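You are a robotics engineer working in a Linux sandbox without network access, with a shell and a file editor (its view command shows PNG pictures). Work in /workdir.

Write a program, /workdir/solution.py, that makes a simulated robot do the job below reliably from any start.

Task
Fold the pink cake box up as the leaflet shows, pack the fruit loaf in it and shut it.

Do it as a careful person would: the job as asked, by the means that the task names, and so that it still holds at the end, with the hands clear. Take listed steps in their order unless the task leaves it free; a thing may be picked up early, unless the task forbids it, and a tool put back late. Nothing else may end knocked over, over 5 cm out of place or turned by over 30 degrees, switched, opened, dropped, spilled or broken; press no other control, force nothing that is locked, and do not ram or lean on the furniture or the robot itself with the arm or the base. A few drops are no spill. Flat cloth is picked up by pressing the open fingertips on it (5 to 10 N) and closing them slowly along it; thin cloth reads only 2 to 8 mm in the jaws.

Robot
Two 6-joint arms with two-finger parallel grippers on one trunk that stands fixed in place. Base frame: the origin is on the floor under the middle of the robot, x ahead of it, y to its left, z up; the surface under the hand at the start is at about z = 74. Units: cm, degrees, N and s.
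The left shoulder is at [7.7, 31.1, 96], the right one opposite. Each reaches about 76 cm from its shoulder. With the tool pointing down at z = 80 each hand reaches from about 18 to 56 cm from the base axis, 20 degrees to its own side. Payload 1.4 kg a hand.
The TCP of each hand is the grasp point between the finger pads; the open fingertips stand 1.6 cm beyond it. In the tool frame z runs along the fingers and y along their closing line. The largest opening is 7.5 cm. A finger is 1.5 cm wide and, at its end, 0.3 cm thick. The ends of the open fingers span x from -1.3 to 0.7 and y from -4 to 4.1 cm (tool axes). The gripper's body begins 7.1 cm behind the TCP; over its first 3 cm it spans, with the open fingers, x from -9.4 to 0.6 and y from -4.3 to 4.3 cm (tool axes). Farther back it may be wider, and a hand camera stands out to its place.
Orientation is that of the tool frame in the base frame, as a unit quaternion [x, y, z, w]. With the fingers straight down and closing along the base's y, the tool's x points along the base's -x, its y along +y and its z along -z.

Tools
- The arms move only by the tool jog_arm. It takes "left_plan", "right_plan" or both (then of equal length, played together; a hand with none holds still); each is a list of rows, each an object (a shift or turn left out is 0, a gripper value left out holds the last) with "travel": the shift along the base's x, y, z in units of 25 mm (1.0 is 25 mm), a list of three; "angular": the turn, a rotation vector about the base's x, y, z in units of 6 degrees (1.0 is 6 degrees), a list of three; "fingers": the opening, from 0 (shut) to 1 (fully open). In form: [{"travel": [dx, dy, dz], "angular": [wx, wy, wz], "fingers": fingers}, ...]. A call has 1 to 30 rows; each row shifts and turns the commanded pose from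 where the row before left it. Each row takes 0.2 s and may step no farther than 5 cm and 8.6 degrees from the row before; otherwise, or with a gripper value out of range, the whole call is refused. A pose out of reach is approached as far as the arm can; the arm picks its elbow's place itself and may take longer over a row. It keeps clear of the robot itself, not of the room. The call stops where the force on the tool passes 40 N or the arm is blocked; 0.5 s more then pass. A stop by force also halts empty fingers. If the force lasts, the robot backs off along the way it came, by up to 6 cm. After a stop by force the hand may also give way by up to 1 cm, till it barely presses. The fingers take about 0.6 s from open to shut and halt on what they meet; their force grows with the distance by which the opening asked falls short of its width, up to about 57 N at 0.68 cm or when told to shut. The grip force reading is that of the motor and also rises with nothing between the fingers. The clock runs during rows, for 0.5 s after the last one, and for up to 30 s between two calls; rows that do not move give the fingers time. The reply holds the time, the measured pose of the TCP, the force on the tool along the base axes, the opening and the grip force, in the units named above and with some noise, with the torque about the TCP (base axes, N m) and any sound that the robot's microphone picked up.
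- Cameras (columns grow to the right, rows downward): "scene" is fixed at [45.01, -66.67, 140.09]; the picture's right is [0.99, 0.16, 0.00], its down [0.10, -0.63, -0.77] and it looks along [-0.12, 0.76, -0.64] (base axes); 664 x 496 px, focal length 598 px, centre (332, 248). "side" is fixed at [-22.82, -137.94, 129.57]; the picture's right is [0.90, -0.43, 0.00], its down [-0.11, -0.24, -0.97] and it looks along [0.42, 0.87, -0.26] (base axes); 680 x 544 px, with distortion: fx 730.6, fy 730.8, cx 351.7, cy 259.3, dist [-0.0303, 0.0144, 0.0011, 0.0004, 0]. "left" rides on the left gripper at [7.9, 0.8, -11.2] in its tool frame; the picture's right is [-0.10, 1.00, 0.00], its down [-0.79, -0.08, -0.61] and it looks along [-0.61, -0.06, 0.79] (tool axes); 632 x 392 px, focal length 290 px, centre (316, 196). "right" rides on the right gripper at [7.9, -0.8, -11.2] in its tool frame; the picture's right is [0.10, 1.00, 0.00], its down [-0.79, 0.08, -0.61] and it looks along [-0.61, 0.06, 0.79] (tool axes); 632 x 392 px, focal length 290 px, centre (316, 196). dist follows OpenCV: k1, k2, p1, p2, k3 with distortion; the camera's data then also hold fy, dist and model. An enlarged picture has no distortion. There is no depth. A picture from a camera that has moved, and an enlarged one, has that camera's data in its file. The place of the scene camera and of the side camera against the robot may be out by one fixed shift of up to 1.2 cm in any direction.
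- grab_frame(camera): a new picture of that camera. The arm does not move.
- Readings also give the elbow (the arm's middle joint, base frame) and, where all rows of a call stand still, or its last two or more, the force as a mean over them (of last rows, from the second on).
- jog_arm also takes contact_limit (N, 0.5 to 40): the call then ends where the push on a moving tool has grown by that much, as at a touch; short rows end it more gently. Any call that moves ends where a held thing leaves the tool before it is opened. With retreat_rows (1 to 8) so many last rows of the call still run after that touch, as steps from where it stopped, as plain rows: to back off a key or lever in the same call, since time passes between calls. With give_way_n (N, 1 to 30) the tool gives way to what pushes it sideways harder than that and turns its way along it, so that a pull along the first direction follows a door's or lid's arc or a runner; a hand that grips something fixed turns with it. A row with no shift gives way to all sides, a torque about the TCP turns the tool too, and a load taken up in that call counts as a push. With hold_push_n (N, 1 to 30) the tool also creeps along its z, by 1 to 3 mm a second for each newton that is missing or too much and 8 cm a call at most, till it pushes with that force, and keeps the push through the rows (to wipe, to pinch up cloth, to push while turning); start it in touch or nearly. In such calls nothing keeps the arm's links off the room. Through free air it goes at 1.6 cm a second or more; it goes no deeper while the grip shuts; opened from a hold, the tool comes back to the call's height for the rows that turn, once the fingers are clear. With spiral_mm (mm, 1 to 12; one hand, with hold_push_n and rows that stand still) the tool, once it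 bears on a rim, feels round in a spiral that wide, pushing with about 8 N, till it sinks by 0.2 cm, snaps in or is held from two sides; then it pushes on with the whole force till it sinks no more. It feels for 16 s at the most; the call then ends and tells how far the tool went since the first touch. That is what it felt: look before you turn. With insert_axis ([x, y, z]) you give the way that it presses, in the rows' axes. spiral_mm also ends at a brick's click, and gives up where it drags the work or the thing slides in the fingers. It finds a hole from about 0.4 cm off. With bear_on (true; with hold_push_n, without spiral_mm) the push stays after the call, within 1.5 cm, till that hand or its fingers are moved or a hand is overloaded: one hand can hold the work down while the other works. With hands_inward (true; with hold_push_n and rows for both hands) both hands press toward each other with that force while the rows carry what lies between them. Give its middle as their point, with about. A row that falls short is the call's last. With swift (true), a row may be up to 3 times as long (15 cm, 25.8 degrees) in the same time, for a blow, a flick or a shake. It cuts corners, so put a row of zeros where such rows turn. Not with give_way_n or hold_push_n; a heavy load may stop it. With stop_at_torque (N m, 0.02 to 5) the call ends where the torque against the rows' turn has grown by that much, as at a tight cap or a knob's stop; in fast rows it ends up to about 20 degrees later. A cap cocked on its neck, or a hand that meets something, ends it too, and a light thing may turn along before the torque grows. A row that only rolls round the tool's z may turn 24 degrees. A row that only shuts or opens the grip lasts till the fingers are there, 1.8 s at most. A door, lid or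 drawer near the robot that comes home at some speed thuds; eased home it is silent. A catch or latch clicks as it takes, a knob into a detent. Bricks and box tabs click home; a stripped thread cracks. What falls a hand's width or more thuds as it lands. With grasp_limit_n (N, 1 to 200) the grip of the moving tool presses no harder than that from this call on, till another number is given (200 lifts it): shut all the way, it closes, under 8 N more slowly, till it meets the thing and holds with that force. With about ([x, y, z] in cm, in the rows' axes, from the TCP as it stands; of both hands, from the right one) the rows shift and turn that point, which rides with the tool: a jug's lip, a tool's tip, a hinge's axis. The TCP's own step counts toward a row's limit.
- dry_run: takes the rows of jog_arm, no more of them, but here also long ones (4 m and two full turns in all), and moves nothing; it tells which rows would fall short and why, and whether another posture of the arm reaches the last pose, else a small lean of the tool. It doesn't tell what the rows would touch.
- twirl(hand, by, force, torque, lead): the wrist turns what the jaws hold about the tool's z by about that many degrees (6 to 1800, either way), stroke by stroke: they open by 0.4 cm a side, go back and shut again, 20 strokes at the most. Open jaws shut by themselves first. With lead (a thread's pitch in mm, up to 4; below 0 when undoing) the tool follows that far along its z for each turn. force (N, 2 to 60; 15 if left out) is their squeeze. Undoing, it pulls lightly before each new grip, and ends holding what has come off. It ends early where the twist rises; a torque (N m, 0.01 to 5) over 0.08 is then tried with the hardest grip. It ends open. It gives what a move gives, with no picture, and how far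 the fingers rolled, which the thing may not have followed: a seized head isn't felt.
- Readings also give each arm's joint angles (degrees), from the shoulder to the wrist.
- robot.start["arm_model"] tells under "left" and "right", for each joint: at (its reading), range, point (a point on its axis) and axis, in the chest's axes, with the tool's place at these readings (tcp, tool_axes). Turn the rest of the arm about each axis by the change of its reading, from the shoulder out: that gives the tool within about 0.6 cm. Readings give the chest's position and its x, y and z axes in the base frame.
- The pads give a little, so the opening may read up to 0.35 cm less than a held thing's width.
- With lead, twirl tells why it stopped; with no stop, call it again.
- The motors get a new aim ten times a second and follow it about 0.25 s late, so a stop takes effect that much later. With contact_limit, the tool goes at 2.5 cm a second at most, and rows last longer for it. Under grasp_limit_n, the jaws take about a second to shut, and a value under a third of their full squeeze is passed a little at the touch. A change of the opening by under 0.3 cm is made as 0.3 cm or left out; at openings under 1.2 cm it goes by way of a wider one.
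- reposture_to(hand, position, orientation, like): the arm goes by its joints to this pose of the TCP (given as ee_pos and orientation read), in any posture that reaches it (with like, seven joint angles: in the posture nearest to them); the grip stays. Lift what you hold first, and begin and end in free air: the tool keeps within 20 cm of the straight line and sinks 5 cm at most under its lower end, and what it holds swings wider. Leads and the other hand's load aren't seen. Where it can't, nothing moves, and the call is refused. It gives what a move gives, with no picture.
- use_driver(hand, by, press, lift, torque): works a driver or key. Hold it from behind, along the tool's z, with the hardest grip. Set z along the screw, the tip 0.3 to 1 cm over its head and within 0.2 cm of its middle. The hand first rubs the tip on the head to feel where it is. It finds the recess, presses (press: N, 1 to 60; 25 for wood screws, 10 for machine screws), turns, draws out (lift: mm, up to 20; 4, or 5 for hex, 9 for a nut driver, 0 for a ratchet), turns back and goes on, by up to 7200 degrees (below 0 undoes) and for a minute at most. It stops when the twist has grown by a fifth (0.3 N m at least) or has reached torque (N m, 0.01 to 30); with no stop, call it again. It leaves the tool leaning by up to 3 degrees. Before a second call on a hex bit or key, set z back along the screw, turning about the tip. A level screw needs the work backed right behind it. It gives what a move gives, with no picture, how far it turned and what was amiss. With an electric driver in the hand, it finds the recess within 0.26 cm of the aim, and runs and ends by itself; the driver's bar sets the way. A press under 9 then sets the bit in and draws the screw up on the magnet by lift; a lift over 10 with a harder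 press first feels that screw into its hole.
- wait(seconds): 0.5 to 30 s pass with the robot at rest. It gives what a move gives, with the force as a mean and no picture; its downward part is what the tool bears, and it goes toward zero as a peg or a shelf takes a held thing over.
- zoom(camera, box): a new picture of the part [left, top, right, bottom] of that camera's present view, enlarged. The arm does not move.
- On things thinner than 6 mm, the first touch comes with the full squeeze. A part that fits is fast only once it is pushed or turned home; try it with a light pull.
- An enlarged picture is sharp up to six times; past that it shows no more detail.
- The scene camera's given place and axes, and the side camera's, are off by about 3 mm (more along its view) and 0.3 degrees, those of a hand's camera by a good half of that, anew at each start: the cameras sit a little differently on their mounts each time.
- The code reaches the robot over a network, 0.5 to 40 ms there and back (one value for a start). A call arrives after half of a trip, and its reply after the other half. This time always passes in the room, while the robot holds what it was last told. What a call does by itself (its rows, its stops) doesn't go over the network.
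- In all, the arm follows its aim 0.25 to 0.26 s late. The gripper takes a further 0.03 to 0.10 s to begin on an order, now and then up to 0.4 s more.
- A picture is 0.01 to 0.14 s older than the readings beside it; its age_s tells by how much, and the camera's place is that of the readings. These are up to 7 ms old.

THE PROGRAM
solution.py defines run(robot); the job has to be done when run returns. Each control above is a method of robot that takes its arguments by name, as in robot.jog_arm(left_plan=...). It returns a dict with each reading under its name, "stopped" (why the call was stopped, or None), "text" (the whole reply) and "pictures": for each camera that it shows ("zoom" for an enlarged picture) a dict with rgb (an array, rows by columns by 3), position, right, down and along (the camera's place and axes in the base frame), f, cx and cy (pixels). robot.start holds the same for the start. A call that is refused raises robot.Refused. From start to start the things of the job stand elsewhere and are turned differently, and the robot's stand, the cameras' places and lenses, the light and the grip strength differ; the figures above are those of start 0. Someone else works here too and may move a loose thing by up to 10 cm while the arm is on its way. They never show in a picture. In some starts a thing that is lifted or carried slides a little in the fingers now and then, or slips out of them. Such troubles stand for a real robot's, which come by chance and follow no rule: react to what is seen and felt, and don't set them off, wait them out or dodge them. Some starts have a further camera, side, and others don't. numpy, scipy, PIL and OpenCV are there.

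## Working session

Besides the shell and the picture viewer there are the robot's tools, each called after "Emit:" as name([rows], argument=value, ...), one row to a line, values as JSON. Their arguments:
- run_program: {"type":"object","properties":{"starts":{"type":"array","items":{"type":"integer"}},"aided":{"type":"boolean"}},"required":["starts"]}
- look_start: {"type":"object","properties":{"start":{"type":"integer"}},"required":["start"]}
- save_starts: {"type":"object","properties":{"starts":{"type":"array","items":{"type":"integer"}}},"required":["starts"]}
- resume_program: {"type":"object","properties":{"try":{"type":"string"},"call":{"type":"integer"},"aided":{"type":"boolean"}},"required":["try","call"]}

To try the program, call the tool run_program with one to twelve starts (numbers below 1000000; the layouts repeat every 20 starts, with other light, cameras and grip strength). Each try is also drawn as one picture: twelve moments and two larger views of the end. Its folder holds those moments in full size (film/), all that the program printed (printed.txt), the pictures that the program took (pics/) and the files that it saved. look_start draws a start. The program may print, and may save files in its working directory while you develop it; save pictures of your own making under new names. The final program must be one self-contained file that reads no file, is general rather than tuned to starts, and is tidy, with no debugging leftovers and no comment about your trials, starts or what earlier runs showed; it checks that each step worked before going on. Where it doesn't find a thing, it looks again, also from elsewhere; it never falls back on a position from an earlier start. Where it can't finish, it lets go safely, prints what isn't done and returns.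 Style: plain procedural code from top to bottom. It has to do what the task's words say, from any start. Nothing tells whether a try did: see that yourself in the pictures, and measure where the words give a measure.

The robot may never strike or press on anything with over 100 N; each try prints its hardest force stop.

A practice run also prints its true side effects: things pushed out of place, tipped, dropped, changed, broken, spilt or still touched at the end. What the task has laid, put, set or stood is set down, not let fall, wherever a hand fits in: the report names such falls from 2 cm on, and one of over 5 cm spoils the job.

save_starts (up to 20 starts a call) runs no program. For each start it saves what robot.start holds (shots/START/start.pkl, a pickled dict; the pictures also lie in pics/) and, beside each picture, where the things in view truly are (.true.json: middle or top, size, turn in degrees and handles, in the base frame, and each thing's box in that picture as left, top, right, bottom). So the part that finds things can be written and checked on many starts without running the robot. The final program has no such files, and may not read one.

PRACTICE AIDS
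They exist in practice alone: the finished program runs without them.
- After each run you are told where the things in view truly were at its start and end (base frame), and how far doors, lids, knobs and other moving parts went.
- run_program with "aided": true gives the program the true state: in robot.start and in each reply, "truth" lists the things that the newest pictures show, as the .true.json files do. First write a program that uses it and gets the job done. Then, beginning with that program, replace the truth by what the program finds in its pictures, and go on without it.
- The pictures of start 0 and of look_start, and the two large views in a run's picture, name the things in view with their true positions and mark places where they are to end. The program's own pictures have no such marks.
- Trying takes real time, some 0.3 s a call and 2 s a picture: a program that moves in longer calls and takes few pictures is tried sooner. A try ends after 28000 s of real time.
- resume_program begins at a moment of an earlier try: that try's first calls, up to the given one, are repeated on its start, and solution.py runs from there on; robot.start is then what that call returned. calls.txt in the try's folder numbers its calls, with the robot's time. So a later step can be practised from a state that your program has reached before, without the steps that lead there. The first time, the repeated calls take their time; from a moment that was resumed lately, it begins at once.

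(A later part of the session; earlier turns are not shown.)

```bash
cd /workdir && cat src/task.py
```

```text
# ---------------------------------------------------------------- handling the box

DOWN = np.array([0.0, 0.0, -1.0])
FOR_SIDES, FOR_FRONT, FOR_BACK, FOR_LID = (39, -0.5, -90), (37.5, -5, 0), (36, -11, 0), (33, -2.3, -3)
FOR_BACK_EAR = {-1: (41, -9, -2), 1: FOR_BACK}
FOR_WING = {-1: (48.5, -10, 18), 1: (37, -13, 31)}


def other(hand):
    return HANDS[hand == 'left']


def named(part, s):
    return part + ('R' if s > 0 else 'L')


def cos(deg):
    return np.cos(np.radians(deg))


def sin(deg):
    return np.sin(np.radians(deg))


def require(fact, trouble):
    if not fact:
        raise Failed(trouble)


def opening(hand):
    return S['reading'][hand + '_width']


def swing(hand, x, y):
    """The azimuth from the hand's shoulder to a place."""
    foot = S['arm'][hand]['point'][0]
    return np.degrees(np.arctan2(y - foot[1], x - foot[0]))


def sided(s, point, facing, lean=0.0, toward=0.0, **options):
    """hand_at for the box's right side (s = 1), or its mirror image for the left (s = -1)."""
    if s < 0:
        point, facing, toward = np.array(point, float) * [-1, 1, 1], 180 - facing, 180 - toward
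    return hand_at(point, facing, lean, toward, **options)


def over(x, y, z, facing=180.0, lean=0.0, toward=0.0):
    """hand_at in the base frame."""
    return hand_at([x, y, z], facing, lean, toward, frame=pose(p=[0, 0, TABLE + CARD / 2]))


def aside(hand):
    return over(30, 24 if hand == 'left' else -28, 15)


def pinch_card(hand, what):
    grip(4, **{hand: 0})
    require(opening(hand) > 0.08, 'the fingers missed ' + what)


def press(hand, T, force):
    """Holds the card down with the shut fingertips."""
    move({hand: raised(T, 0.6)}, 6, free=True)
    move({hand: [T, T]}, 3, push={hand: [0 * DOWN, force * DOWN]})


def let_go(hand, dz):
    T = S['aim'][hand]
    move({hand: [T, raised(T, dz)]}, 8)
    loosen((0.3, 1))


def is_at(place, slack=1.0):
    return np.linalg.norm(S['x'][:2] - place[:2]) < slack and abs(wrap(S['x'][2] - place[2])) < 3 * slack


def find_box(views=(), **ranges):
    """Looks for the box from above, with all cameras, and from other places if it isn't seen."""
    if views and locate_box(views):
        return
    high = 5 * (angle('back') > 15 or 'back' in ranges)
    for x, y, z in ((32, np.clip(S['x'][1], -5, 8), 16), (27, 2, 20), (30, 12, 16), (37, -3, 16)):
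        travel({'left': over(x - high, y + 14, max(z, 16 + high), 180, 3 * high, 120), 'right': over(x, y - 14 - high, z)}, z + high)
        if locate_box([grab(name) for name in S['robot'].start['pictures']], **ranges):
            return
    raise Failed('the box is not to be seen')


def drag(tracks, force=11.0):
    """Presses shut fingertips on the card and draws it along: {hand: points on the table}."""
    paths = {h: [over(*p, CARD, 155 if h == 'left' else 180) for p in t] for h, t in tracks.items()}
    travel({h: raised(p[0], 1.7) for h, p in paths.items()}, 9, width={h: 0 for h in tracks})
    move({h: [p[0], p[0]] for h, p in paths.items()}, 3, push={h: [0 * DOWN, force * DOWN] for h in tracks})
    pushes = {}
    for h, t in tracks.items():
        d = np.diff(t, axis=0)
        pull = np.c_[0.56 * d / np.maximum(np.linalg.norm(d, axis=1), 0.05)[:, None], -np.ones(len(d))] * force
        pushes[h] = np.vstack([pull[0], pull])
    move(paths, 7, push=pushes)
    move({h: [p[-1], p[-1], raised(p[-1], 4)] for h, p in paths.items()}, 8,
         push={h: [force / 2 * DOWN, 0 * DOWN, 0 * DOWN] for h in tracks})


def place_blank():
    """Drags the flat blank to where both hands can work on it, turning it where it is clear of the things around."""
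    middle = np.array([0, 3.0, 0])
    for attempt in range(12):
        if is_at(FOR_SIDES, 1 + 0.1 * attempt):
            return
        centre, here, yaw = S['x'][:2].copy(), apply(box(), middle)[:2], S['x'][2]
        spin = wrap(FOR_SIDES[2] - yaw)
        there = apply(box_frame(*FOR_SIDES), middle)[:2] if abs(spin) < 35 else np.array([38.0, 2] if spin > 0 else [37.0, -1])
        if np.linalg.norm(centre - [38, 1]) > 8:
            hand = 'left' if centre[1] > 0 else 'right'
            start, spin = centre + [np.clip(31 - centre[0], 0, 6), 0], 0.0
            shift = np.array([min(38 - centre[0], 41 - start[0]), np.clip(centre[1], -3, 2) - centre[1]])
            there = here + shift
            travel({other(hand): aside(other(hand))})
            drag({hand: np.linspace(start, start + shift / 0.9, 5)})
        else:
            spin = np.clip(spin, -50, 50)
            lead, steps = np.radians(spin / 0.8), np.linspace(0, 1, 7)[:, None]
            spokes = (centre - here) @ [1, 1j] + 2.5 + np.array([10.5j, -10.5j]) * np.exp(-0.5j * lead)
            drag({h: here + steps * (there - here) / 0.85 + (spoke * np.exp(1j * lead * steps)).view(float)
                  for h, spoke in zip(HANDS, spokes)})
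        S['x'][:3] = *(there - turn([0, 0, 1], yaw + spin)[:2, :2] @ middle[:2]), yaw + spin
        find_box()
    raise Failed('the blank does not come to the working place')


def slide_held(hand, *stops):
    """Slides the gripped box through places (x, y, yaw) on the table."""
    hold = np.linalg.inv(box()) @ S['aim'][hand]
    stops = np.vstack([[*S['x'][:2], stops[0][2] + wrap(S['x'][2] - stops[0][2])], stops])
    move({hand: [box_frame(*p) @ hold for a, b in zip(stops, stops[1:]) for p in np.linspace(a, b, 5)[1:]]}, 8, free=True)
    settle(hand)
    S['x'][:3] = stops[-1]
    loosen((0.6, 3))


def carry_by_side(s, *stops):
    """Takes the box by the top of a side and slides it through places."""
    hand = 'right' if s > 0 else 'left'

    def at(z):
        return sided(s, [7.65 + 4.5 * cos(angle(named('side', s))), -2, z], -90)
    travel({hand: at(8), other(hand): aside(other(hand))}, 9, width={hand: 3})
    look(hand)
    move({hand: [at(7.5), at(3.8)]}, 6, free=True)
    pinch_card(hand, 'the side')
    slide_held(hand, *stops)
    grip(**{hand: 3})
    move({hand: at(9)}, 8, free=True)
    look(hand)


def on_wall(z):
    return hand_at([-2.6, -4.75, z], 180)


def hold_front(place=None):
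    """Grips the finished front wall with the right hand and brings the box to a place."""
    if not 0.6 < opening('right') < 1.2 or S['width']['right'] > 0:
        travel({'right': on_wall(8)}, 8, width={'right': 3})
        look('right')
        move({'right': [on_wall(7.5), on_wall(3.4)]}, 6, free=True)
        settle('right')
        grip(4, right=0)
        require(0.6 < opening('right') < 1.2, 'the fingers missed the front wall')
    if place and not is_at(place):
        if angle('back') > 15:
            travel({'left': over(31, 16, 19, 180, 12, 120)}, 19)
        slide_held('right', place)
        look('right')


def leave_front():
    grip(right=3)
    move({'right': [on_wall(8), hand_at([-2.6, -21, 12], 180)]}, 12, free=True)


# ---------------------------------------------------------------- the leaflet's steps

def survey(**ranges):
    travel({'right': sided(1, [12, -4, 14], -85), 'left': sided(-1, [12, -4, 14], -85)})
    look('left', 'right', **ranges)


def ready_for_sides():
    standing = [s for s in (1, -1) if angle(named('side', s)) > 70]
    if not is_at(FOR_SIDES, 1 if S['again'] else 2.2):
        carry_by_side(standing[0], FOR_SIDES) if standing else place_blank()


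def holding_base(s, z):
    return sided(s, [-2.8, -3, z], -87, 21, 200)


def lift_side(s, hand, holder):
    """Breaks a flat side's crease: the pad of an open finger bears on the cut edge and carries it up by friction,
    while the other hand holds the base down."""
    ref = TIP - [0, 2 * s, 0]

    def at(x, z):
        return sided(s, [7.65 + x, -3.4, z], -90, 15, 0, ref=ref)
    travel({holder: holding_base(s, 7), hand: at(5.95, 7)}, 8, width={holder: 0, hand: 4})
    look('left', 'right')
    move({holder: holding_base(s, 2), hand: at(5.95, 2)}, 8, free=True)
    press(holder, holding_base(s, 0.25), 21)
    out, held = s * box()[:3, 0], S['push'][holder]
    move({hand: [at(5.95, 0)] * 2}, 3, push={hand: [0 * DOWN, 4 * DOWN]}, ref=ref)
    move({hand: at(5.3, 0), holder: S['aim'][holder]}, 1, push={hand: 3 * DOWN - 16 * out, holder: held + 7.3 * out}, ref=ref)
    path, forces = [], []
    for a in np.linspace(0, 60, 11)[1:]:
        along, normal = cos(a) * out - sin(a) * DOWN, -sin(a) * out - cos(a) * DOWN
        path.append(at(5.3 * cos(a) + 0.1 * sin(a), CARD / 2 + 5.3 * sin(a) - 0.1 * cos(a)))
        forces.append(-np.interp(a, [24, 60], [16, 11]) * along + np.interp(a, [0, 12, 30], [0, 2.6, 5]) * normal)
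    move({hand: path}, 3, push={hand: forces}, ref=ref, rest=10)
    move({hand: at(5.3, 5.3), holder: S['aim'][holder]}, push={holder: held}, ref=ref)


def fold_side(s):
    """Lifts a side, pushes it well past upright and holds it there, so that it springs back to upright."""
    name, hand = named('side', s), 'right' if s > 0 else 'left'
    holder = other(hand)

    def at(x, z):
        return sided(s, [x, -3, z], -90, 40, 0) @ hinge(TIP, [0, 1, 0], -20)
    if angle(name) > 76:
        return
    ready_for_sides()
    if angle(name) < 14:
        lift_side(s, hand, holder)
    else:
        travel({holder: holding_base(s, 2), hand: at(14.2, 4.5)}, 8, width={holder: 0, hand: 0})
        press(holder, holding_base(s, 0.25), 22)
    move({hand: [at(14.2, 4.5), at(14.2, 0.9)]}, width={hand: 0}, free=True)
    turns = (11, 25, 45, 65, 85, 105, 122, 133, 139)
    arc = [at(7.65 + r * cos(a), CARD / 2 + r * sin(a)) for a, r in zip(turns, np.interp(turns, [85, 139], [4.1, 3.3]))]
    move({hand: arc}, 7, push={hand: [np.interp(a, [105, 139], [0, 10]) * box()[:3, :3] @ [-s * sin(a), 0, cos(a)] for a in turns]})
    wait(12)
    move({hand: arc[-2:3:-1] + [at(10.5, 6.5)]}, 8)
    expect(6, **{name: 85, named('fear', s): -6, named('bear', s): -6})
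    let_go(holder, 6)
    survey(**{name: (0, 110)})
    require(angle(name) > 76, 'the side stays at %.0f degrees' % angle(name))


def fold_front_ear(s):
    """Takes a front ear by its top and turns it in, past square, as it springs back."""
    name, hand = named('fear', s), 'right' if s > 0 else 'left'
    holder, now = other(hand), angle(name)

    def at(a, z=3.4, place=None):
        place = a if place is None else place
        return sided(s, [7.65 - 3.7 * sin(place), -4.82 - 3.7 * cos(place), z], 90 - a, 25, 90 - a)

    def spot(z):
        return sided(s, [-3.1, 9.4, z], -108, 17, 194)
    if now > 74:
        return
    ready_for_sides()
    first = max(now, next((a for a in range(30, 70, 3) if reaches(hand, at(a - 3, 8, 0), at(a - 3, 3.4, a))), 70))
    travel({holder: spot(7), hand: at(first, 7.5, now)}, 8, width={holder: 0, hand: 7.5})
    look('left', 'right')
    move({holder: spot(2), hand: at(first, 7, now)}, 8, free=True)
    press(holder, spot(0.25), 16)
    move({hand: at(first, place=now)}, 6, free=True)
    move({hand: at(first)}, 3, width={hand: 1.5})
    pinch_card(hand, 'the ear')
    move({hand: [at(a) for a in np.linspace(first, 150, 11)[1:]]}, 5)
    wait(8)
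    move({hand: [at(a) for a in np.linspace(150, 90, 6)[1:]]}, 6)
    grip(**{hand: 2})
    expect(6, **{name: 88})
    move({hand: at(90, 8)}, 8)
    let_go(holder, 6)
    travel({holder: sided(s, [-12, 2, 14], -95)})
    survey(**{name: (-40, 110)})
    require(angle(name) > 74, 'the ear stays at %.0f degrees' % angle(name))


def turn_to_front():
    if not is_at(FOR_FRONT, 1 if S['again'] else 2):
        carry_by_side(1, *[p for p in ((35, -5, -80), (33, -6, -15)) if p[2] > wrap(S['x'][2])], FOR_FRONT)
    require(is_at(FOR_FRONT, 2), 'the box slipped in the fingers')


def pusher(y, z, width=0.0, lean=40.0):
    """The pose in which the inner fingertip is at this place before the front wall, the hand leaning outward."""
    return hand_at([-2.6, y, z], 180, lean, -90, TIP + [0, width / 2, 0])


def tipped(deg):
    """The box's frame when it is tipped forward over its front crease."""
    return box() @ hinge([0, -5.2, -CARD / 2], [1, 0, 0], deg)


def crease_front():
    """Tips the tray forward by an ear, which bends the front crease against the table and leaves the front wall raised."""
    def at(z):
        return hand_at([-4.2, -4.82, z], 180)
    turn_to_front()
    travel({'right': at(8), 'left': aside('left')}, 9, width={'right': 3})
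    look('right')
    move({'right': [at(7.5), at(2.8)]}, 6, free=True)
    pinch_card('right', 'the ear')
    path = [tipped(deg) @ np.linalg.inv(box()) @ S['aim']['right'] for deg in np.linspace(0, 55, 6)]
    move({'right': path}, 8, push={'right': 8 * DOWN})
    wait(4)
    move({'right': path[-2::-1]}, 8, push={'right': np.outer([6, 4, 2, 1, 0], DOWN)})
    grip(right=2)
    move({'right': [at(8), at(10)]}, 8, free=True)
    expect(6, front=25)
    loosen((0.5, 2))


def roll_front():
    """Pushes the front wall upright, then rolls the inner wall over with one finger while the other backs the wall.
    The finger pushes close to the two creases, so that the strip between them bends over first."""
    def roll(a, top, r, lean, force):
        y = -5.15 + 0.68 * sin(top) + r * sin(a) - CARD / 2 * cos(a)
        z = 5.44 + 0.68 * cos(top) + r * cos(a) + CARD / 2 * sin(a)
        width = (y + 5.3) / cos(lean) + np.interp(a, [90, 135], [1, 0])
        move({'right': pusher(y, z, width, lean)}, 2, width={'right': width},
             push={'right': force * box()[:3, :3] @ [0, max(0, cos(a)), -sin(a)]})
        expect(4, front=90, top=top, inner=a - top)

    def spot(z):
        return hand_at([-3, 2.9, z], 180, 35, 95)
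    travel({'left': spot(7), 'right': pusher(-18, 8)}, 10, width={'left': 0, 'right': 0})
    look('left', 'right', front=(0, 70))
    require(angle('front') > 14, 'the front wall stays flat')
    move({'left': spot(1.5), 'right': pusher(-17, 2.5)}, 8, free=True)
    press('left', spot(0.25), 20)
    move({'right': [pusher(-5.15 - r * cos(a), r * sin(a)) for a, r in ((22, 8), (50, 7.6), (70, 7.5), (91, 7.5))]}, 6)
    for step in ((30, 19, 2.4, 40, 10), (55, 44, 2.4, 36, 10), (80, 69, 2.5, 32, 10), (100, 87, 2.6, 28, 12)):
        roll(*step)
    let_go('left', 1)
    move({'left': [hand_at([-3, 7, 7], 180, 33, 95), hand_at([-3, 16, 10], 180)]}, free=True)
    for step in ((118, 88, 2.6, 18, 13), (135, 88, 2.7, 8, 11), (150, 88, 3.2, 0, 8), (152, 88, 4.3, 0, 6), (155, 88, 5.3, 0, 5)):
        roll(*step)
    move({'right': pusher(-3.3, 0.3, 3.0, 0)}, 2, width={'right': 3.0}, push={'right': 6 * DOWN})
    require(tip('right')[2] < 2, 'the inner wall does not roll over')


def lock_front():
    """Squeezes the double wall gently, till the tabs find their slots, then presses on its top till both have clicked."""
    for _ in range(4):
        if tip('right')[2] > 2:
            travel({'right': on_wall(7.5)}, 7.5, width={'right': 5})
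            move({'right': [on_wall(3), on_wall(0.3)]}, 6, width={'right': [5, 3]}, free=True)
        move({'right': on_wall(1.3)}, 2, width={'right': 2.0})
        for width in (1.65, 1.3, 0.95, 0.6, 1.3, 3):
            grip(2, right=width)
< truncated lines 358-391 >
...150], [4.3, 3.2]) * along + [1.5, 0.5] * normal
        path.append(hand_at([s * p[0], p[1], 3.8], 180, 52, 100.5 + 5.5 * s))
        push.append(box()[:3, :2] @ (-normal * [s, 1]) * force * (a > now))
    travel({'left': path[0]}, 7.5, width={'left': 0})
    move({'left': path}, 6, push={'left': push})
    wait(8)
    move({'left': path[:2:-1] + [raised(path[3], 4)]}, 8)
    expect(6, **{name: 88})
    look('left', 'right', **{name: (-40, 120)})
    require(angle(name) > 78, 'the ear stays at %.0f degrees' % angle(name))


def above_lid():
    return hand_at([-7.5, 12, 21], 180, 17, 105)


def survey_lid(**ranges):
    travel({'left': above_lid()}, 20, width={'left': 7.5})
    look('left', 'right', **ranges)


def raise_back():
    """Tips the tray up by its front wall, so that the left hand gets under the lid and can push the back wall upright."""
    def behind(tip_by, a, r):
        return hand_at(apply(np.linalg.inv(box()) @ tipped(tip_by), [-2, 5.15 + r * cos(a), r * sin(a)]), 180, 55, 111)
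    if angle('back') > 32:
        return
    hold_front(FOR_BACK)
    hold = np.linalg.inv(box()) @ S['aim']['right']
    travel({'left': hand_at([-2, 14, 8], 180, 55, 111)}, 8, width={'left': 0})
    move({'left': hand_at([-2, 27, 8], 180, 55, 111)}, 18, free=True)
    move({'right': [tipped(t) @ hold for t in (0, 10, 20, 30, 38)]}, 8, free=True)
    steps = ((38, -22, 19), (38, -8, 16), (28, 14, 16), (14, 36, 15.5), (0, 60, 14), (0, 75, 11), (0, 88, 9), (0, 97, 9))
    move({'right': [tipped(t) @ hold for t, _, _ in steps], 'left': [behind(*step) for step in steps]}, 8)
    wait(8)
    move({'left': [behind(0, 70, 11), behind(0, 40, 15), behind(0, 25, 20)]}, 8)
    grip(right=3)
    move({'right': on_wall(8)}, 8, free=True)
    expect(5, back=47)
    loosen((0.5, 2), lid=2)
    survey_lid(back=(0, 70))
    require(angle('back') > 32, 'the back wall stays at %.0f degrees' % angle('back'))


def fold_wing(s):
    """Grips a wing's front edge and rolls it far over, so that it springs back to square."""
    name = named('wing', s)

    def at(back, wing, y=16.3):
        F = panel_frames(box(), {'back': back, 'lid': angle('lid'), name: wing})[name]
        return hand_at([3.3, 0, CARD / 2], 180, 5, 0, frame=F @ pose([[s, 0, 0], [0, 0, 1], [0, -s, 0]], [7.22 * s, y, 0]))
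    if angle(name) > 85:
        return
    hold_front(FOR_WING[s])
    first, last = max(angle(name), 12), 158 if angle(name) < 40 else 164
    travel({'left': at(angle('back'), first, 23)}, 20, width={'left': 5})
    look('left', 'right')
    back = angle('back')
    move({'left': [at(back, first, 23), at(back, first)]}, 6, free=True)
    pinch_card('left', 'the wing')
    move({'left': [at(back - 3, a) for a in np.linspace(first, last, 14)[1:]]}, 6)
    wait(8)
    move({'left': [at(back - 3, a) for a in np.linspace(last, 92, 6)[1:]]}, 6)
    grip(left=3)
    move({'left': at(back - 3, 92, 24)}, 8, free=True)
    expect(5, flap=-5, **{name: 92})
    loosen((0.3, 1), back=4)
    survey_lid(back=(20, 60), **{name: (0, 110)})
    require(angle(name) > 85, 'the wing stays at %.0f degrees' % angle(name))


def fold_flap():
    """Grips the flap and folds it just past square: it has to keep its spring, which holds the lid shut."""
    def at(back, flap, r=1.3):
        F = panel_frames(box(), {'back': back, 'lid': angle('lid'), 'flap': flap})['flap']
        return hand_at([-1, 0, r + CARD / 2], 180, 12, 180, frame=F @ pose(turn([1, 0, 0], -90), [0, 19.8, 0]))
    if angle('flap') > 48:
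        return
    hold_front(FOR_LID)
    first = max(angle('flap'), 0)
    travel({'left': at(angle('back'), first, 6.5)}, 18, width={'left': 6})
    look('left', 'right')
    back = angle('back')
    move({'left': [at(back, first, 6.5), at(back, first)]}, 6, free=True)
    pinch_card('left', 'the flap')
    leave_front()
    move({'left': [at(*p) for p in np.linspace((back, first), (24, 108), 10)[1:]]}, 6)
    wait(8)
    move({'left': [at(*p) for p in np.linspace((24, 108), (back, 63), 5)[1:]]}, 6)
    grip(left=3)
    move({'left': at(back, 63, 7)}, 8, free=True)
    expect(5, flap=62)
    loosen((1, 3), back=3)
    travel({'left': above_lid()}, 20, width={'left': 7.5})
    travel({'right': on_wall(10)}, 10)
    look('left', 'right', back=(20, 60), flap=(0, 90))
    require(angle('flap') > 48, 'the flap stays at %.0f degrees' % angle('flap'))


def lid_frame(lid):
    """The lid's frame when it has turned so far from lying flat open: the back wall rises first."""
    return panel_frames(box(), {'back': min(lid, 90), 'lid': max(lid - 90, 0)})['lid']


def on_lid(F, y, z, slant, finger, tilt):
    """The left hand's pose with one fingertip at a place in the lid's frame F. The fingers slant against the lid,
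    and the hand tilts toward the robot."""
    ref = TIP + [0.6, finger, 0]
    return hand_at([0, y, z], 180, 90 + slant, 90, ref, F) @ hinge(ref, [0, 1, 0], -tilt)


def on_flap(F, flap, r, slant, gap, tilt):
    """The left hand's pose and opening with one fingertip on the flap, r from its crease, and the other a gap off the lid."""
    z = CARD / 2 * (1 - cos(flap)) + r * sin(flap)
    width = z / cos(slant) + gap
    return on_lid(F, 19.8 + r * cos(flap) + CARD / 2 * sin(flap), z, slant, -width / 2, tilt), width


def shut_lid():
    """Takes the corner of lid and flap between the open fingers, bends the flap in, brings it down inside the front wall
    and presses the lid home."""
    def bring(lid, flap, r, slant, gap, force):
        T, width = on_flap(lid_frame(lid), flap, r, slant, gap, tilt)
        along = min(lid, 118)
        move({'left': T}, 4, width={'left': width}, push={'left': box()[:3, 1:3] @ [-force * cos(along), -force * sin(along)]})
        if lid > 130:
            settle('left', within=0.2)
        expect(5, back=min(lid, 88), lid=max(lid - 88, 0), flap=flap)
    if angle('back') + angle('lid') > 172:
        return
    hold_front(FOR_LID)
    tilt = next((t for t in range(15, 30, 2) if reaches('left', on_flap(lid_frame(158), 124, 2.9, 46, 0, t - 3)[0])), 30)
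    T, width = on_flap(frames()['lid'], angle('flap') - 45, 4.2, 22, 3, tilt)
    travel({'left': T}, 18, width={'left': width})
    look('left', 'right')
    T, width = on_flap(frames()['lid'], angle('flap') - 4, 3.1, 24, 2.5, tilt)
    move({'left': T}, 4, width={'left': width}, free=True)
    for step in ((56, 78, 3.1, 26, 2, 1.7), (66, 92, 3.1, 30, 0.8, 3), (75, 98, 3.1, 32, 0.3, 3.3)):
        bring(*step)
    leave_front()
    travel({'right': over(36, -32, 14)}, 12)
    for step in ((92, 100, 3.1, 32, 0, 3.5), (107, 100, 3.1, 33, 0, 3.5), (122, 102, 3.1, 35, 0, 3.5),
                 (140, 114, 3.0, 40, 0, 3.3), (149, 125, 2.9, 42, 0, 3.2), (158, 124, 2.9, 46, 0, 3.2)):
        bring(*step)
    path = [on_lid(lid_frame(lid), 15.3, 0, slant, 2.9, tilt) for lid, slant in ((161, 66), (163, 85), (172, 94), (182, 104))]
    move({'left': path}, 3, width={'left': 5.8}, push={'left': np.outer([3, 3.5, 6, 10], DOWN)}, ref=TIP + [0.6, 2.9, 0])
    wait(8)
    let_go('left', 9)
    expect(3, back=88, lid=92, flap=88)
    loosen((0.6, 2))
    travel({'left': hand_at([0, 16, 15], 175, 15, 100), 'right': hand_at([0, -12, 13], 180)}, 13)
    look('left', 'right', lid=(40, 96))
    require(angle('back') + angle('lid') > 172, 'the lid does not stay shut')


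# ---------------------------------------------------------------- the loaf

PARKING = (50.0, -25.5)


def find_loaf():
    """Where the loaf lies (x, y, yaw), by the camera that shows it best; the hands look about for it if none does."""
    for x, y in ((None, None), (33, -18), (28, -2), (30, -32), (42, -24)):
        if x:
            travel({'right': over(x, y, 17), 'left': aside('left')}, 17)
        seen = [see_loaf(grab(name)) for name in S['robot'].start['pictures'] if name != 'left' or x]
        seen = min(filter(None, seen), key=lambda s: s[3], default=None)
        if seen and seen[3] < 5:
            return seen[:3]
    raise Failed('the loaf is not to be seen')


def loaf_frame(x, y, yaw, z=0.0):
    return pose(turn([0, 0, 1], yaw), [x, y, TABLE + CARD / 2 + z])


def take_loaf(x, y, yaw):
    """Goes over the loaf, looking till it lies still between the open fingers, and grips it lightly across its middle.
    Returns where it lies and the hand's pose in that frame."""
    for _ in range(6):
        home = swing('right', x, y) + 180
        yaw = home + (yaw - home + 90) % 180 - 90
        holds = [hand_at([0.6, 0, 0.8 + 0.03 * lean], 0, lean, home - yaw, frame=pose(p=[0, 0, CARD / 2])) for lean in range(0, 40, 5)]
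        hold = next((H for H in holds if reaches('right', *(loaf_frame(x, y, yaw, z) @ H for z in (0, 9)))), holds[-1])
        travel({'right': loaf_frame(x, y, yaw, 7) @ hold}, 8.5, width={'right': 7.5})
        settle('right')
        seen = see_loaf(grab('right')) or (*find_loaf(), 9)
        spin = (seen[2] - yaw + 90) % 180 - 90
        moved = np.hypot(seen[0] - x, seen[1] - y) + abs(spin) / 10
        x, y, yaw = seen[0], seen[1], yaw + spin
        if moved < 1.5 and seen[3] < 3:
            break
    else:
        raise Failed('the loaf is not seen clearly')
    move({'right': [loaf_frame(x, y, yaw, z) @ hold for z in (4, 0)]}, 6, free=True)
    settle('right')
    grip(9, right=0, grasp_limit_n=3.5)
    holding_loaf()
    return (x, y, yaw), hold


def holding_loaf():
    S['loaded'] = 3 < opening('right') < 5.8
    require(S['loaded'], 'the loaf is not in the fingers')


def put_loaf(T, width):
    holding_loaf()
    move({'right': T}, 5, free=True)
    grip(4, right=width, grasp_limit_n=200)
    S['loaded'] = False
    move({'right': raised(T, 8)}, 7, free=True)


def park_loaf():
    """Sets the loaf down at the far right, clear of the folding."""
    place = find_loaf()
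    if np.hypot(place[0] - PARKING[0], place[1] - PARKING[1]) < 2.5:
        return
    (x, y, yaw), hold = take_loaf(*place)
    upright = hold[2, 2] < -0.999
    goal = (*PARKING, 180 if upright else yaw + swing('right', *PARKING) - swing('right', x, y))
    move({'right': [loaf_frame(x, y, yaw, 1.3) @ hold, loaf_frame(*goal, 1.3) @ hold]}, 8, free=True)
    put_loaf(loaf_frame(*goal, 0.1) @ hold, 7.5)
    seen = see_loaf(grab('right'))
    require(seen and np.hypot(seen[0] - PARKING[0], seen[1] - PARKING[1]) < 3, 'the loaf is not where it was put')


def loaf_is_in():
    travel({'right': hand_at([0, 0, 9.5], 180)}, 9, width={'right': 7.5})
    seen = see_loaf(look('right')[0], CARD)
    if not seen:
        return False
    x, y, _ = apply(np.linalg.inv(box()), [*seen[:2], TABLE])
    return abs(x) < 2.3 and abs(y) < 2.2 and seen[3] < 4


def pack_loaf():
    """Carries the loaf low to the box, lifts it over the front wall and sets it down inside."""
    def inside(z):
        return loaf_frame(*apply(box(), [0, 0.1, 0])[:2], S['x'][2] + 180, z) @ hold
    if not is_at(FOR_LID, 4):
        hold_front(FOR_LID)
        leave_front()
    travel({'left': aside('left')}, 19)
    if S['again'] and loaf_is_in():
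        return
    (x, y, yaw), hold = take_loaf(*find_loaf())
    near = loaf_frame(x, y, yaw, 1.5) @ hold
    if apply(np.linalg.inv(box()), [x, y, TABLE])[1] < -12:
        lifted, near = near, loaf_frame(*apply(box(), [1, -11.5, 0])[:2], S['x'][2] + 180, 1.5) @ hold
        move({'right': [lifted, near]}, 8, free=True)
        holding_loaf()
    move({'right': [raised(near, 5.5), inside(7)]}, 8, free=True)
    settle('right')
    put_loaf(inside(0.4), 5.7)
    require(loaf_is_in(), 'the loaf does not lie in the box')


# ---------------------------------------------------------------- the job

def clear_hands():
    """Sets down what is carried, opens the fingers and draws both hands back."""
    for hand in HANDS:
        take_over(hand)
    if S['loaded']:
        drop = max(0.0, apply(tool('right'), TIP)[2] - TABLE - 1.2)
        attempt(move, {'right': raised(S['aim']['right'], -drop)}, 3, contact_limit=10)
        S['loaded'] = False
    attempt(grip, 4, grasp_limit_n=200, **{h: min(opening(h) + 2, 7.5) for h in HANDS})
    for hand in HANDS:
        for shift in (-3 * S['aim'][hand][:3, 2], -3 * S['aim'][hand][:3, 2], -4 * DOWN, -4 * DOWN):
            if apply(S['aim'][hand], TIP)[2] < TABLE + 17:
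                attempt(move, {hand: pose(p=shift) @ S['aim'][hand]}, 8)
        attempt(anchor, hand)


def attempt(action, *arguments, **options):
    """Does an action; returns what went wrong, or None."""
    try:
        action(*arguments, **options)
    except (Failed, S['robot'].Refused) as trouble:
        return str(trouble) or 'the robot refused'


def begin():
    pictures = S['robot'].start['pictures']
    for hand in HANDS:
        calibrate_mount(hand, pictures[hand])
    find_box([view_of(name, pic) for name, pic in pictures.items()])
    for hand in HANDS:
        S['aim'][hand] = tool(hand)


# What each step is called, what does it, and the creases that it moves with the ranges that they may then be in.
STEPS = [('find the blank', begin, (), {}),
         ('put the loaf aside', park_loaf, (), {}),
         ('place the blank', place_blank, (), {}),
         ('fold the right side up', fold_side, (1,), {'sideR': (0, 110)}),
         ('fold the left side up', fold_side, (-1,), {'sideL': (0, 110)}),
         ('turn the right front ear in', fold_front_ear, (1,), {'fearR': (-40, 110)}),
         ('turn the left front ear in', fold_front_ear, (-1,), {'fearL': (-40, 110)}),
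         ('fold and lock the front wall', fold_front, (), {'front': (0, 92), 'top': (0, 92), 'inner': (0, 112)}),
         ('turn the left back ear in', fold_back_ear, (-1,), {'bearL': (-40, 120)}),
         ('turn the right back ear in', fold_back_ear, (1,), {'bearR': (-40, 120)}),
         ('fold the back wall up', raise_back, (), {'back': (0, 70)}),
         ('fold the left wing in', fold_wing, (-1,), {'back': (20, 60), 'wingL': (0, 110)}),
         ('fold the right wing in', fold_wing, (1,), {'back': (20, 60), 'wingR': (0, 110)}),
         ('fold the flap in', fold_flap, (), {'back': (20, 60), 'flap': (-12, 90)}),
         ('pack the loaf', pack_loaf, (), {}),
         ('shut the lid', shut_lid, (), {'back': (20, 92), 'lid': (0, 96), 'flap': (20, 100)})]


def do_step(action, arguments, ranges):
    """Does a step, with a fresh look and a new try when it goes wrong. Returns the last trouble, or None."""
    S['again'] = False
    trouble = attempt(action, *arguments)
    for _ in range(4):
        if not trouble:
            break
        S['again'] = True
        clear_hands()
        trouble = attempt(find_box, **ranges) or attempt(action, *arguments)
    return trouble


def run(robot):
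    start_estimate()
    start_motion(robot)
    for k, (what, *step) in enumerate(STEPS):
        trouble = do_step(*step)
        if trouble:
            clear_hands()
            print('Could not %s: %s. Not done: %s.' % (what, trouble, ', '.join(s[0] for s in STEPS[k:])))
            return
    print('The box is folded, packed and shut.')
```

```bash
cd /workdir && sed -n 350,396p src/task.py; cat src/move.py
```

```text
    """Squeezes the double wall gently, till the tabs find their slots, then presses on its top till both have clicked."""
    for _ in range(4):
        if tip('right')[2] > 2:
            travel({'right': on_wall(7.5)}, 7.5, width={'right': 5})
            move({'right': [on_wall(3), on_wall(0.3)]}, 6, width={'right': [5, 3]}, free=True)
        move({'right': on_wall(1.3)}, 2, width={'right': 2.0})
        for width in (1.65, 1.3, 0.95, 0.6, 1.3, 3):
            grip(2, right=width)
        expect(3, front=90, top=80, inner=100, sideL=89, sideR=89, fearL=90, fearR=90)
        loosen((0.5, 2))
        move({'right': on_wall(7.5)}, 6, free=True)
        grip(right=0)
        look('right')
        press('right', on_wall(5.7), 20)
        move({'right': [on_wall(5.7), on_wall(7.5), on_wall(7.5)]}, 8, width={'right': [0, 0, 3]})
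        if S['clicks'] >= 2:
            expect(1, front=90, top=89, inner=91)
            return
    raise Failed('the tabs do not click into their slots')


def fold_front():
    if S['clicks'] >= 2 and angle('front') > 80:
        return
    if angle('front') <= 14:
        crease_front()
    turn_to_front()
    if angle('front') < 75 or angle('top') + angle('inner') < 150:
        roll_front()
    lock_front()


def fold_back_ear(s):
    """Pushes a back ear round with the left fingertips, well past square."""
    name, path, push = named('bear', s), [], []
    if angle(name) > 78:
        return
    hold_front(FOR_BACK_EAR[s])
    now, (last, force) = angle(name), (164, 0) if s > 0 else (143, 3.5)
    for a in np.linspace(now - 22, last + 10 * (now > 60), 10):
        along, normal = np.array([-sin(a), cos(a)]), np.array([cos(a), sin(a)])
        p = np.array([7.65, 4.82]) + np.interp(a, [0, 150], [4.3, 3.2]) * along + [1.5, 0.5] * normal
        path.append(hand_at([s * p[0], p[1], 3.8], 180, 52, 100.5 + 5.5 * s))
        push.append(box()[:3, :2] @ (-normal * [s, 1]) * force * (a > now))
    travel({'left': path[0]}, 7.5, width={'left': 0})
    move({'left': path}, 6, push={'left': push})
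    wait(8)


# ---------------------------------------------------------------- moving the arms

TIP = np.array([0.0, 0.0, 1.6])
STIFFNESS = np.array([80.0, 80, 80, 10, 10, 10])


class Failed(Exception):
    """A step can't be done."""


def start_motion(robot):
    r = robot.start
    S.update(robot=robot, reading=r, arm={h: load_arm(r, h) for h in HANDS}, width={h: r[h + '_width'] for h in HANDS},
             lag={h: np.array([[0.45, 1.6, 1.1, 1.1, 0.45, 0.6], [-0.45, -1.9, -1.3, -1.3, -0.45, -0.6]]) for h in HANDS},
             clicks=0, loaded=False, again=False, command={}, goal={}, aim={}, way={}, run={}, push={}, strain={})
    for h in HANDS:
        take_over(h)


def joints(hand):
    return inverse(S['arm'][hand], read_pose(S['reading'], hand), read_joints(S['reading'], hand))[0]


def take_over(hand):
    """Starts the hand's command afresh from where it stands."""
    S['command'][hand], S['goal'][hand] = joints(hand), joints(hand)
    S['aim'][hand], S['way'][hand], S['run'][hand] = tool(hand), np.zeros(6), np.zeros(6)
    S['push'][hand], S['strain'][hand] = np.zeros(3), np.zeros(6)


def anchor(hand):
    """Tells the robot a free hand's command as a whole pose: after a stop, rows would start from a pose that isn't known."""
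    T, r = forward(S['arm'][hand], S['command'][hand]), S['reading']
    S['reading'] = S['robot'].reposture_to(hand=hand, position=T[:3, 3].tolist(), like=list(r[hand + '_joint angles']),
                                           orientation=Rot.from_matrix(T[:3, :3]).as_quat().tolist())


def strain(hand, q, force, ref):
    """By how many degrees the soft joints must be led for a point of the hand to push with a force."""
    T, J, _ = forward(S['arm'][hand], q, True)
    torque = np.degrees(J[:3]).T @ force + J[3:].T @ np.cross(T[:3, :3] @ ref, force)
    return np.degrees(torque / 100 / STIFFNESS)


def solve(hand, T, q):
    """The joint readings at which the hand truly has this pose, or None."""
    arm = S['arm'][hand]
    for _ in range(3):
        last = q
        q, miss = inverse(arm, nudged(T, -error_basis(hand, q) @ S['x'][ERROR_AT[hand]]), q)
        if np.abs(q - last).max() < 1:
            break
    room = np.minimum(q - arm['range'][:, 0], arm['range'][:, 1] - q)
    return q if miss < 0.01 and (room > [3, 3, 8, 3, 3, 3]).all() else None


def between(A, B, t):
    return pose(Rot.from_rotvec(t * rotvec(B[:3, :3] @ A[:3, :3].T), degrees=True).as_matrix() @ A[:3, :3],
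                A[:3, 3] + t * (B[:3, 3] - A[:3, 3]))


def rows_between(hand, start, end, count=None):
    """The equal rows from one joint command to another; as few as the step limits allow unless a count is given."""
    A, B = forward(S['arm'][hand], start), forward(S['arm'][hand], end)
    shift, spin = B[:3, 3] - A[:3, 3], rotvec(B[:3, :3] @ A[:3, :3].T)
    n = count or int(max(np.linalg.norm(shift) / 4.8, np.linalg.norm(spin) / 8.4)) + 1
    return [{'travel': (shift / n / 2.5).tolist(), 'angular': (spin / n / 6).tolist()} for _ in range(n)]


def send(commands, widths, **options):
    """Plays joint commands ({hand: list}) and finger openings ({hand: list}) as rows.
    The robot stops whenever card or cake leaves a grip, or a soft arm sways about its aim; then the rest is played
    and the caller checks the outcome."""
    count, done, stops = len(next(iter(commands.values()))), 0, 0
    commands = {h: commands.get(h, [S['command'][h]] * count) for h in HANDS}
    while done < count:
        rows, steps, last = {h: [] for h in HANDS}, [], dict(S['command'])
        for i in range(done, count):
            n = max(len(rows_between(h, last[h], commands[h][i])) for h in HANDS)
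            if steps and len(steps) + n > 30:
                break
            for h in HANDS:
                fingers = {'fingers': float(np.clip(widths[h][i] / 7.5, 0, 1))} if h in widths else {}
                rows[h] += [{**row, **fingers} for row in rows_between(h, last[h], commands[h][i], n)]
                last[h] = commands[h][i]
            steps += [i] * n
        r = S['reading'] = S['robot'].jog_arm(left_plan=rows['left'], right_plan=rows['right'], **options)
        S['clicks'] += sum(line.count('click') for line in r['text'].splitlines() if line.startswith('heard'))
        trouble = r['stopped'] or next((k + ': ' + str(r[k]) for k in r if 'out of reach' in k), None)
        if not trouble:
            S['command'], done = last, steps[-1] + 1
            continue
        row = re.search(r'row (\d+)', trouble)
        done = steps[min(int(row[1]), len(steps)) - 1 if row else -1]
        behind = max(np.linalg.norm(forward(S['arm'][h], commands[h][done])[:3, 3] - r[h + '_ee_pos']) for h in HANDS)
        if 'left the tool' in trouble and stops < 6 or 'was blocked;' in trouble and behind < 2.5 and not stops:
            S['command'], stops = {h: joints(h) for h in HANDS}, stops + 1
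        else:
            for h in HANDS:
                take_over(h)
            raise Failed(trouble)
    S['width'].update({h: w[-1] for h, w in widths.items()})


def follow(goals, widths=None, strains=None, free=False, rest=1, **options):
    """Leads the arms through joint goals, each command ahead of its goal by the joint's friction."""
    commands, widths = {}, {h: list(w) + [w[-1]] * rest for h, w in (widths or {}).items()}
    for h, path in goals.items():
        commands[h], c = [], S['command'][h]
        for q, lead in zip(path, strains[h] if strains else np.zeros((len(path), 6))):
            d = q - S['goal'][h]
            give = d + 0.05 * (lead - S['strain'][h])
            way = np.where(np.abs(give) > 0.01, np.sign(give), S['way'][h])
            c = np.where(way == S['way'][h], c + d - S['strain'][h], q + np.where(way > 0, *S['lag'][h])) + lead
            S['strain'][h] = lead
            S['run'][h] = np.where(way == S['way'][h], S['run'][h], 0) + np.abs(d)
            S['goal'][h], S['way'][h] = q, way
            commands[h].append(c)
        commands[h] += [c] * rest
    send(commands, widths, **options)
    for h in goals if free else ():
        lead = S['command'][h] - joints(h)
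        for j in np.nonzero(S['run'][h] > 1.5)[0]:
            lag = S['lag'][h][int(S['way'][h][j] < 0)]
            lag[j] += 0.4 * np.clip(lead[j] - lag[j], -1, 1)


def move(paths, speed=12.0, width=None, push=None, ref=TIP, **options):
    """Moves the hands together along straight lines through true poses ({hand: pose or list})."""
    paths = {h: [S['aim'][h]] + (p if isinstance(p, list) else [p]) for h, p in paths.items()}
    goals, widths = {h: [] for h in paths}, {h: [] for h in width or {}}
    opening = {h: [S['width'][h]] + list(np.broadcast_to(w, len(paths[h]) - 1)) for h, w in (width or {}).items()}
    forces = {h: np.vstack([S['push'][h], np.broadcast_to((push or {}).get(h, np.zeros(3)), (len(p) - 1, 3))])
              for h, p in paths.items()}
    strains = {h: [] for h in paths}
    for k in range(len(next(iter(paths.values()))) - 1):
        far = max(max(np.linalg.norm(p[k + 1][:3, 3] - p[k][:3, 3]) / (0.2 * speed), np.linalg.norm(forces[h][k + 1] - forces[h][k]) / 4,
                      np.linalg.norm(rotvec(p[k + 1][:3, :3] @ p[k][:3, :3].T)) / min(7.0, 1.2 * speed)) for h, p in paths.items())
        n = max(1, int(far + 0.999))
        for h, p in paths.items():
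            for t in np.arange(1, n + 1) / n:
                q = solve(h, between(p[k], p[k + 1], t), goals[h][-1] if goals[h] else S['goal'][h])
                if q is None:
                    raise Failed('the %s hand does not reach %s' % (h, p[k + 1][:3, 3].round(1)))
                goals[h].append(q)
                strains[h].append(strain(h, q, forces[h][k] + t * (forces[h][k + 1] - forces[h][k]), ref))
                if h in widths:
                    widths[h].append(opening[h][k] + t * (opening[h][k + 1] - opening[h][k]))
    for h, p in paths.items():
        S['aim'][h], S['push'][h] = p[-1], forces[h][-1]
    follow(goals, widths, strains, **options)


def settle(*hands, within=0.1):
    """Corrects free hands till they are where they are meant to be."""
    for _ in range(3):
        commands = {}
        for h in hands:
            T, A = tool(h), S['aim'][h]
            if np.linalg.norm(apply(T, TIP) - apply(A, TIP)) > within or np.linalg.norm(rotvec(T[:3, :3] @ A[:3, :3].T)) > 1.2:
                q = solve(h, A, S['goal'][h])
                if q is None:
                    continue
                miss = q - joints(h)
                way = np.where(np.abs(miss) > 0.08, np.sign(miss), S['way'][h])
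                c = np.where(way == S['way'][h], S['command'][h] + miss, q + np.where(way > 0, *S['lag'][h]) + S['strain'][h])
                S['goal'][h], S['way'][h], S['run'][h] = q, way, np.zeros(6)
                commands[h] = [c] * 2
        if not commands:
            return
        send(commands, {})


def grip(rest=3, **widths):
    """Sets the openings of hands that stand still. Before a hand opens, its arm stops straining."""
    options = {k: widths.pop(k) for k in list(widths) if k not in HANDS}
    slack = {h: [joints(h)] for h, w in widths.items() if w > S['width'][h]}
    if slack:
        send(slack, {})
    for h in slack:
        S['way'][h], S['strain'][h], S['push'][h] = np.zeros(6), np.zeros(6), np.zeros(3)
    send({h: [S['command'][h]] * rest for h in widths}, {h: [w] * rest for h, w in widths.items()}, **options)


def posture(hand, T):
    """Joint readings for a pose, whatever the arm's present posture."""
    foot = S['arm'][hand]['point'][0]
    swing = np.degrees(np.arctan2(T[1, 3] - foot[1], T[0, 3] - foot[0]))
    for roll in (0, -80, 80):
        q = solve(hand, T, np.array([swing, 30, 90, 50, 90, roll]))
        if q is not None:
            return q
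    return None


def reaches(hand, *poses):
    return all(posture(hand, T) is not None for T in poses)


def travel(targets, height=8.0, width=None, speed=18.0):
    """Takes free hands up, over at a height above the table (or as high as they reach), and down to poses."""
    def lifted(hand, T):
        lift = max(0.0, TABLE + height - apply(T, TIP)[2])
        return next((raised(T, dz) for dz in np.linspace(lift, 0, 8) if reaches(hand, raised(T, dz))), T)
    for h, T in targets.items():
        if not reaches(h, T):
            raise Failed('the %s hand does not reach %s' % (h, T[:3, 3].round(1)))
    move({h: lifted(h, S['aim'][h]) for h in targets}, speed, free=True)
    above = {h: lifted(h, T) for h, T in targets.items()}
    ends = {h: posture(h, T) for h, T in above.items()}
    n = int(max(np.abs((q - S['goal'][h]) / [4, 4, 5, 6, 6, 7]).max() for h, q in ends.items())) + 1
    follow({h: np.linspace(S['goal'][h], q, n + 1)[1:] for h, q in ends.items()},
           {h: np.linspace(S['width'][h], w, n + 1)[1:] for h, w in (width or {}).items()}, free=True)
    S['aim'].update(above)
    if any(not np.allclose(above[h], T) for h, T in targets.items()):
        move(targets, min(speed, 10), free=True)


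def wait(seconds):
    S['reading'] = S['robot'].wait(seconds=seconds)


def hand_at(point, facing, lean=0.0, toward=0.0, ref=TIP, frame=None):
    """The tool pose, in the box's frame, with its point ref at the given point (z from the table), its camera side
    turned to the azimuth facing, and its body leaning by lean degrees to the azimuth toward."""
    R = turn([-np.sin(np.radians(toward)), np.cos(np.radians(toward)), 0], lean) @ turn([0, 0, 1], facing) @ np.diag([1.0, -1, -1])
    return (box() if frame is None else frame) @ pose(R, np.asarray(point, float) - [0, 0, CARD / 2] - R @ ref)


def raised(T, dz):
    return pose(p=[0, 0, dz]) @ T


def tip(hand, ref=TIP):
    """Where a point of the hand is, in the box's frame with z from the table."""
    return apply(np.linalg.inv(box()) @ tool(hand), ref) + [0, 0, CARD / 2]
```

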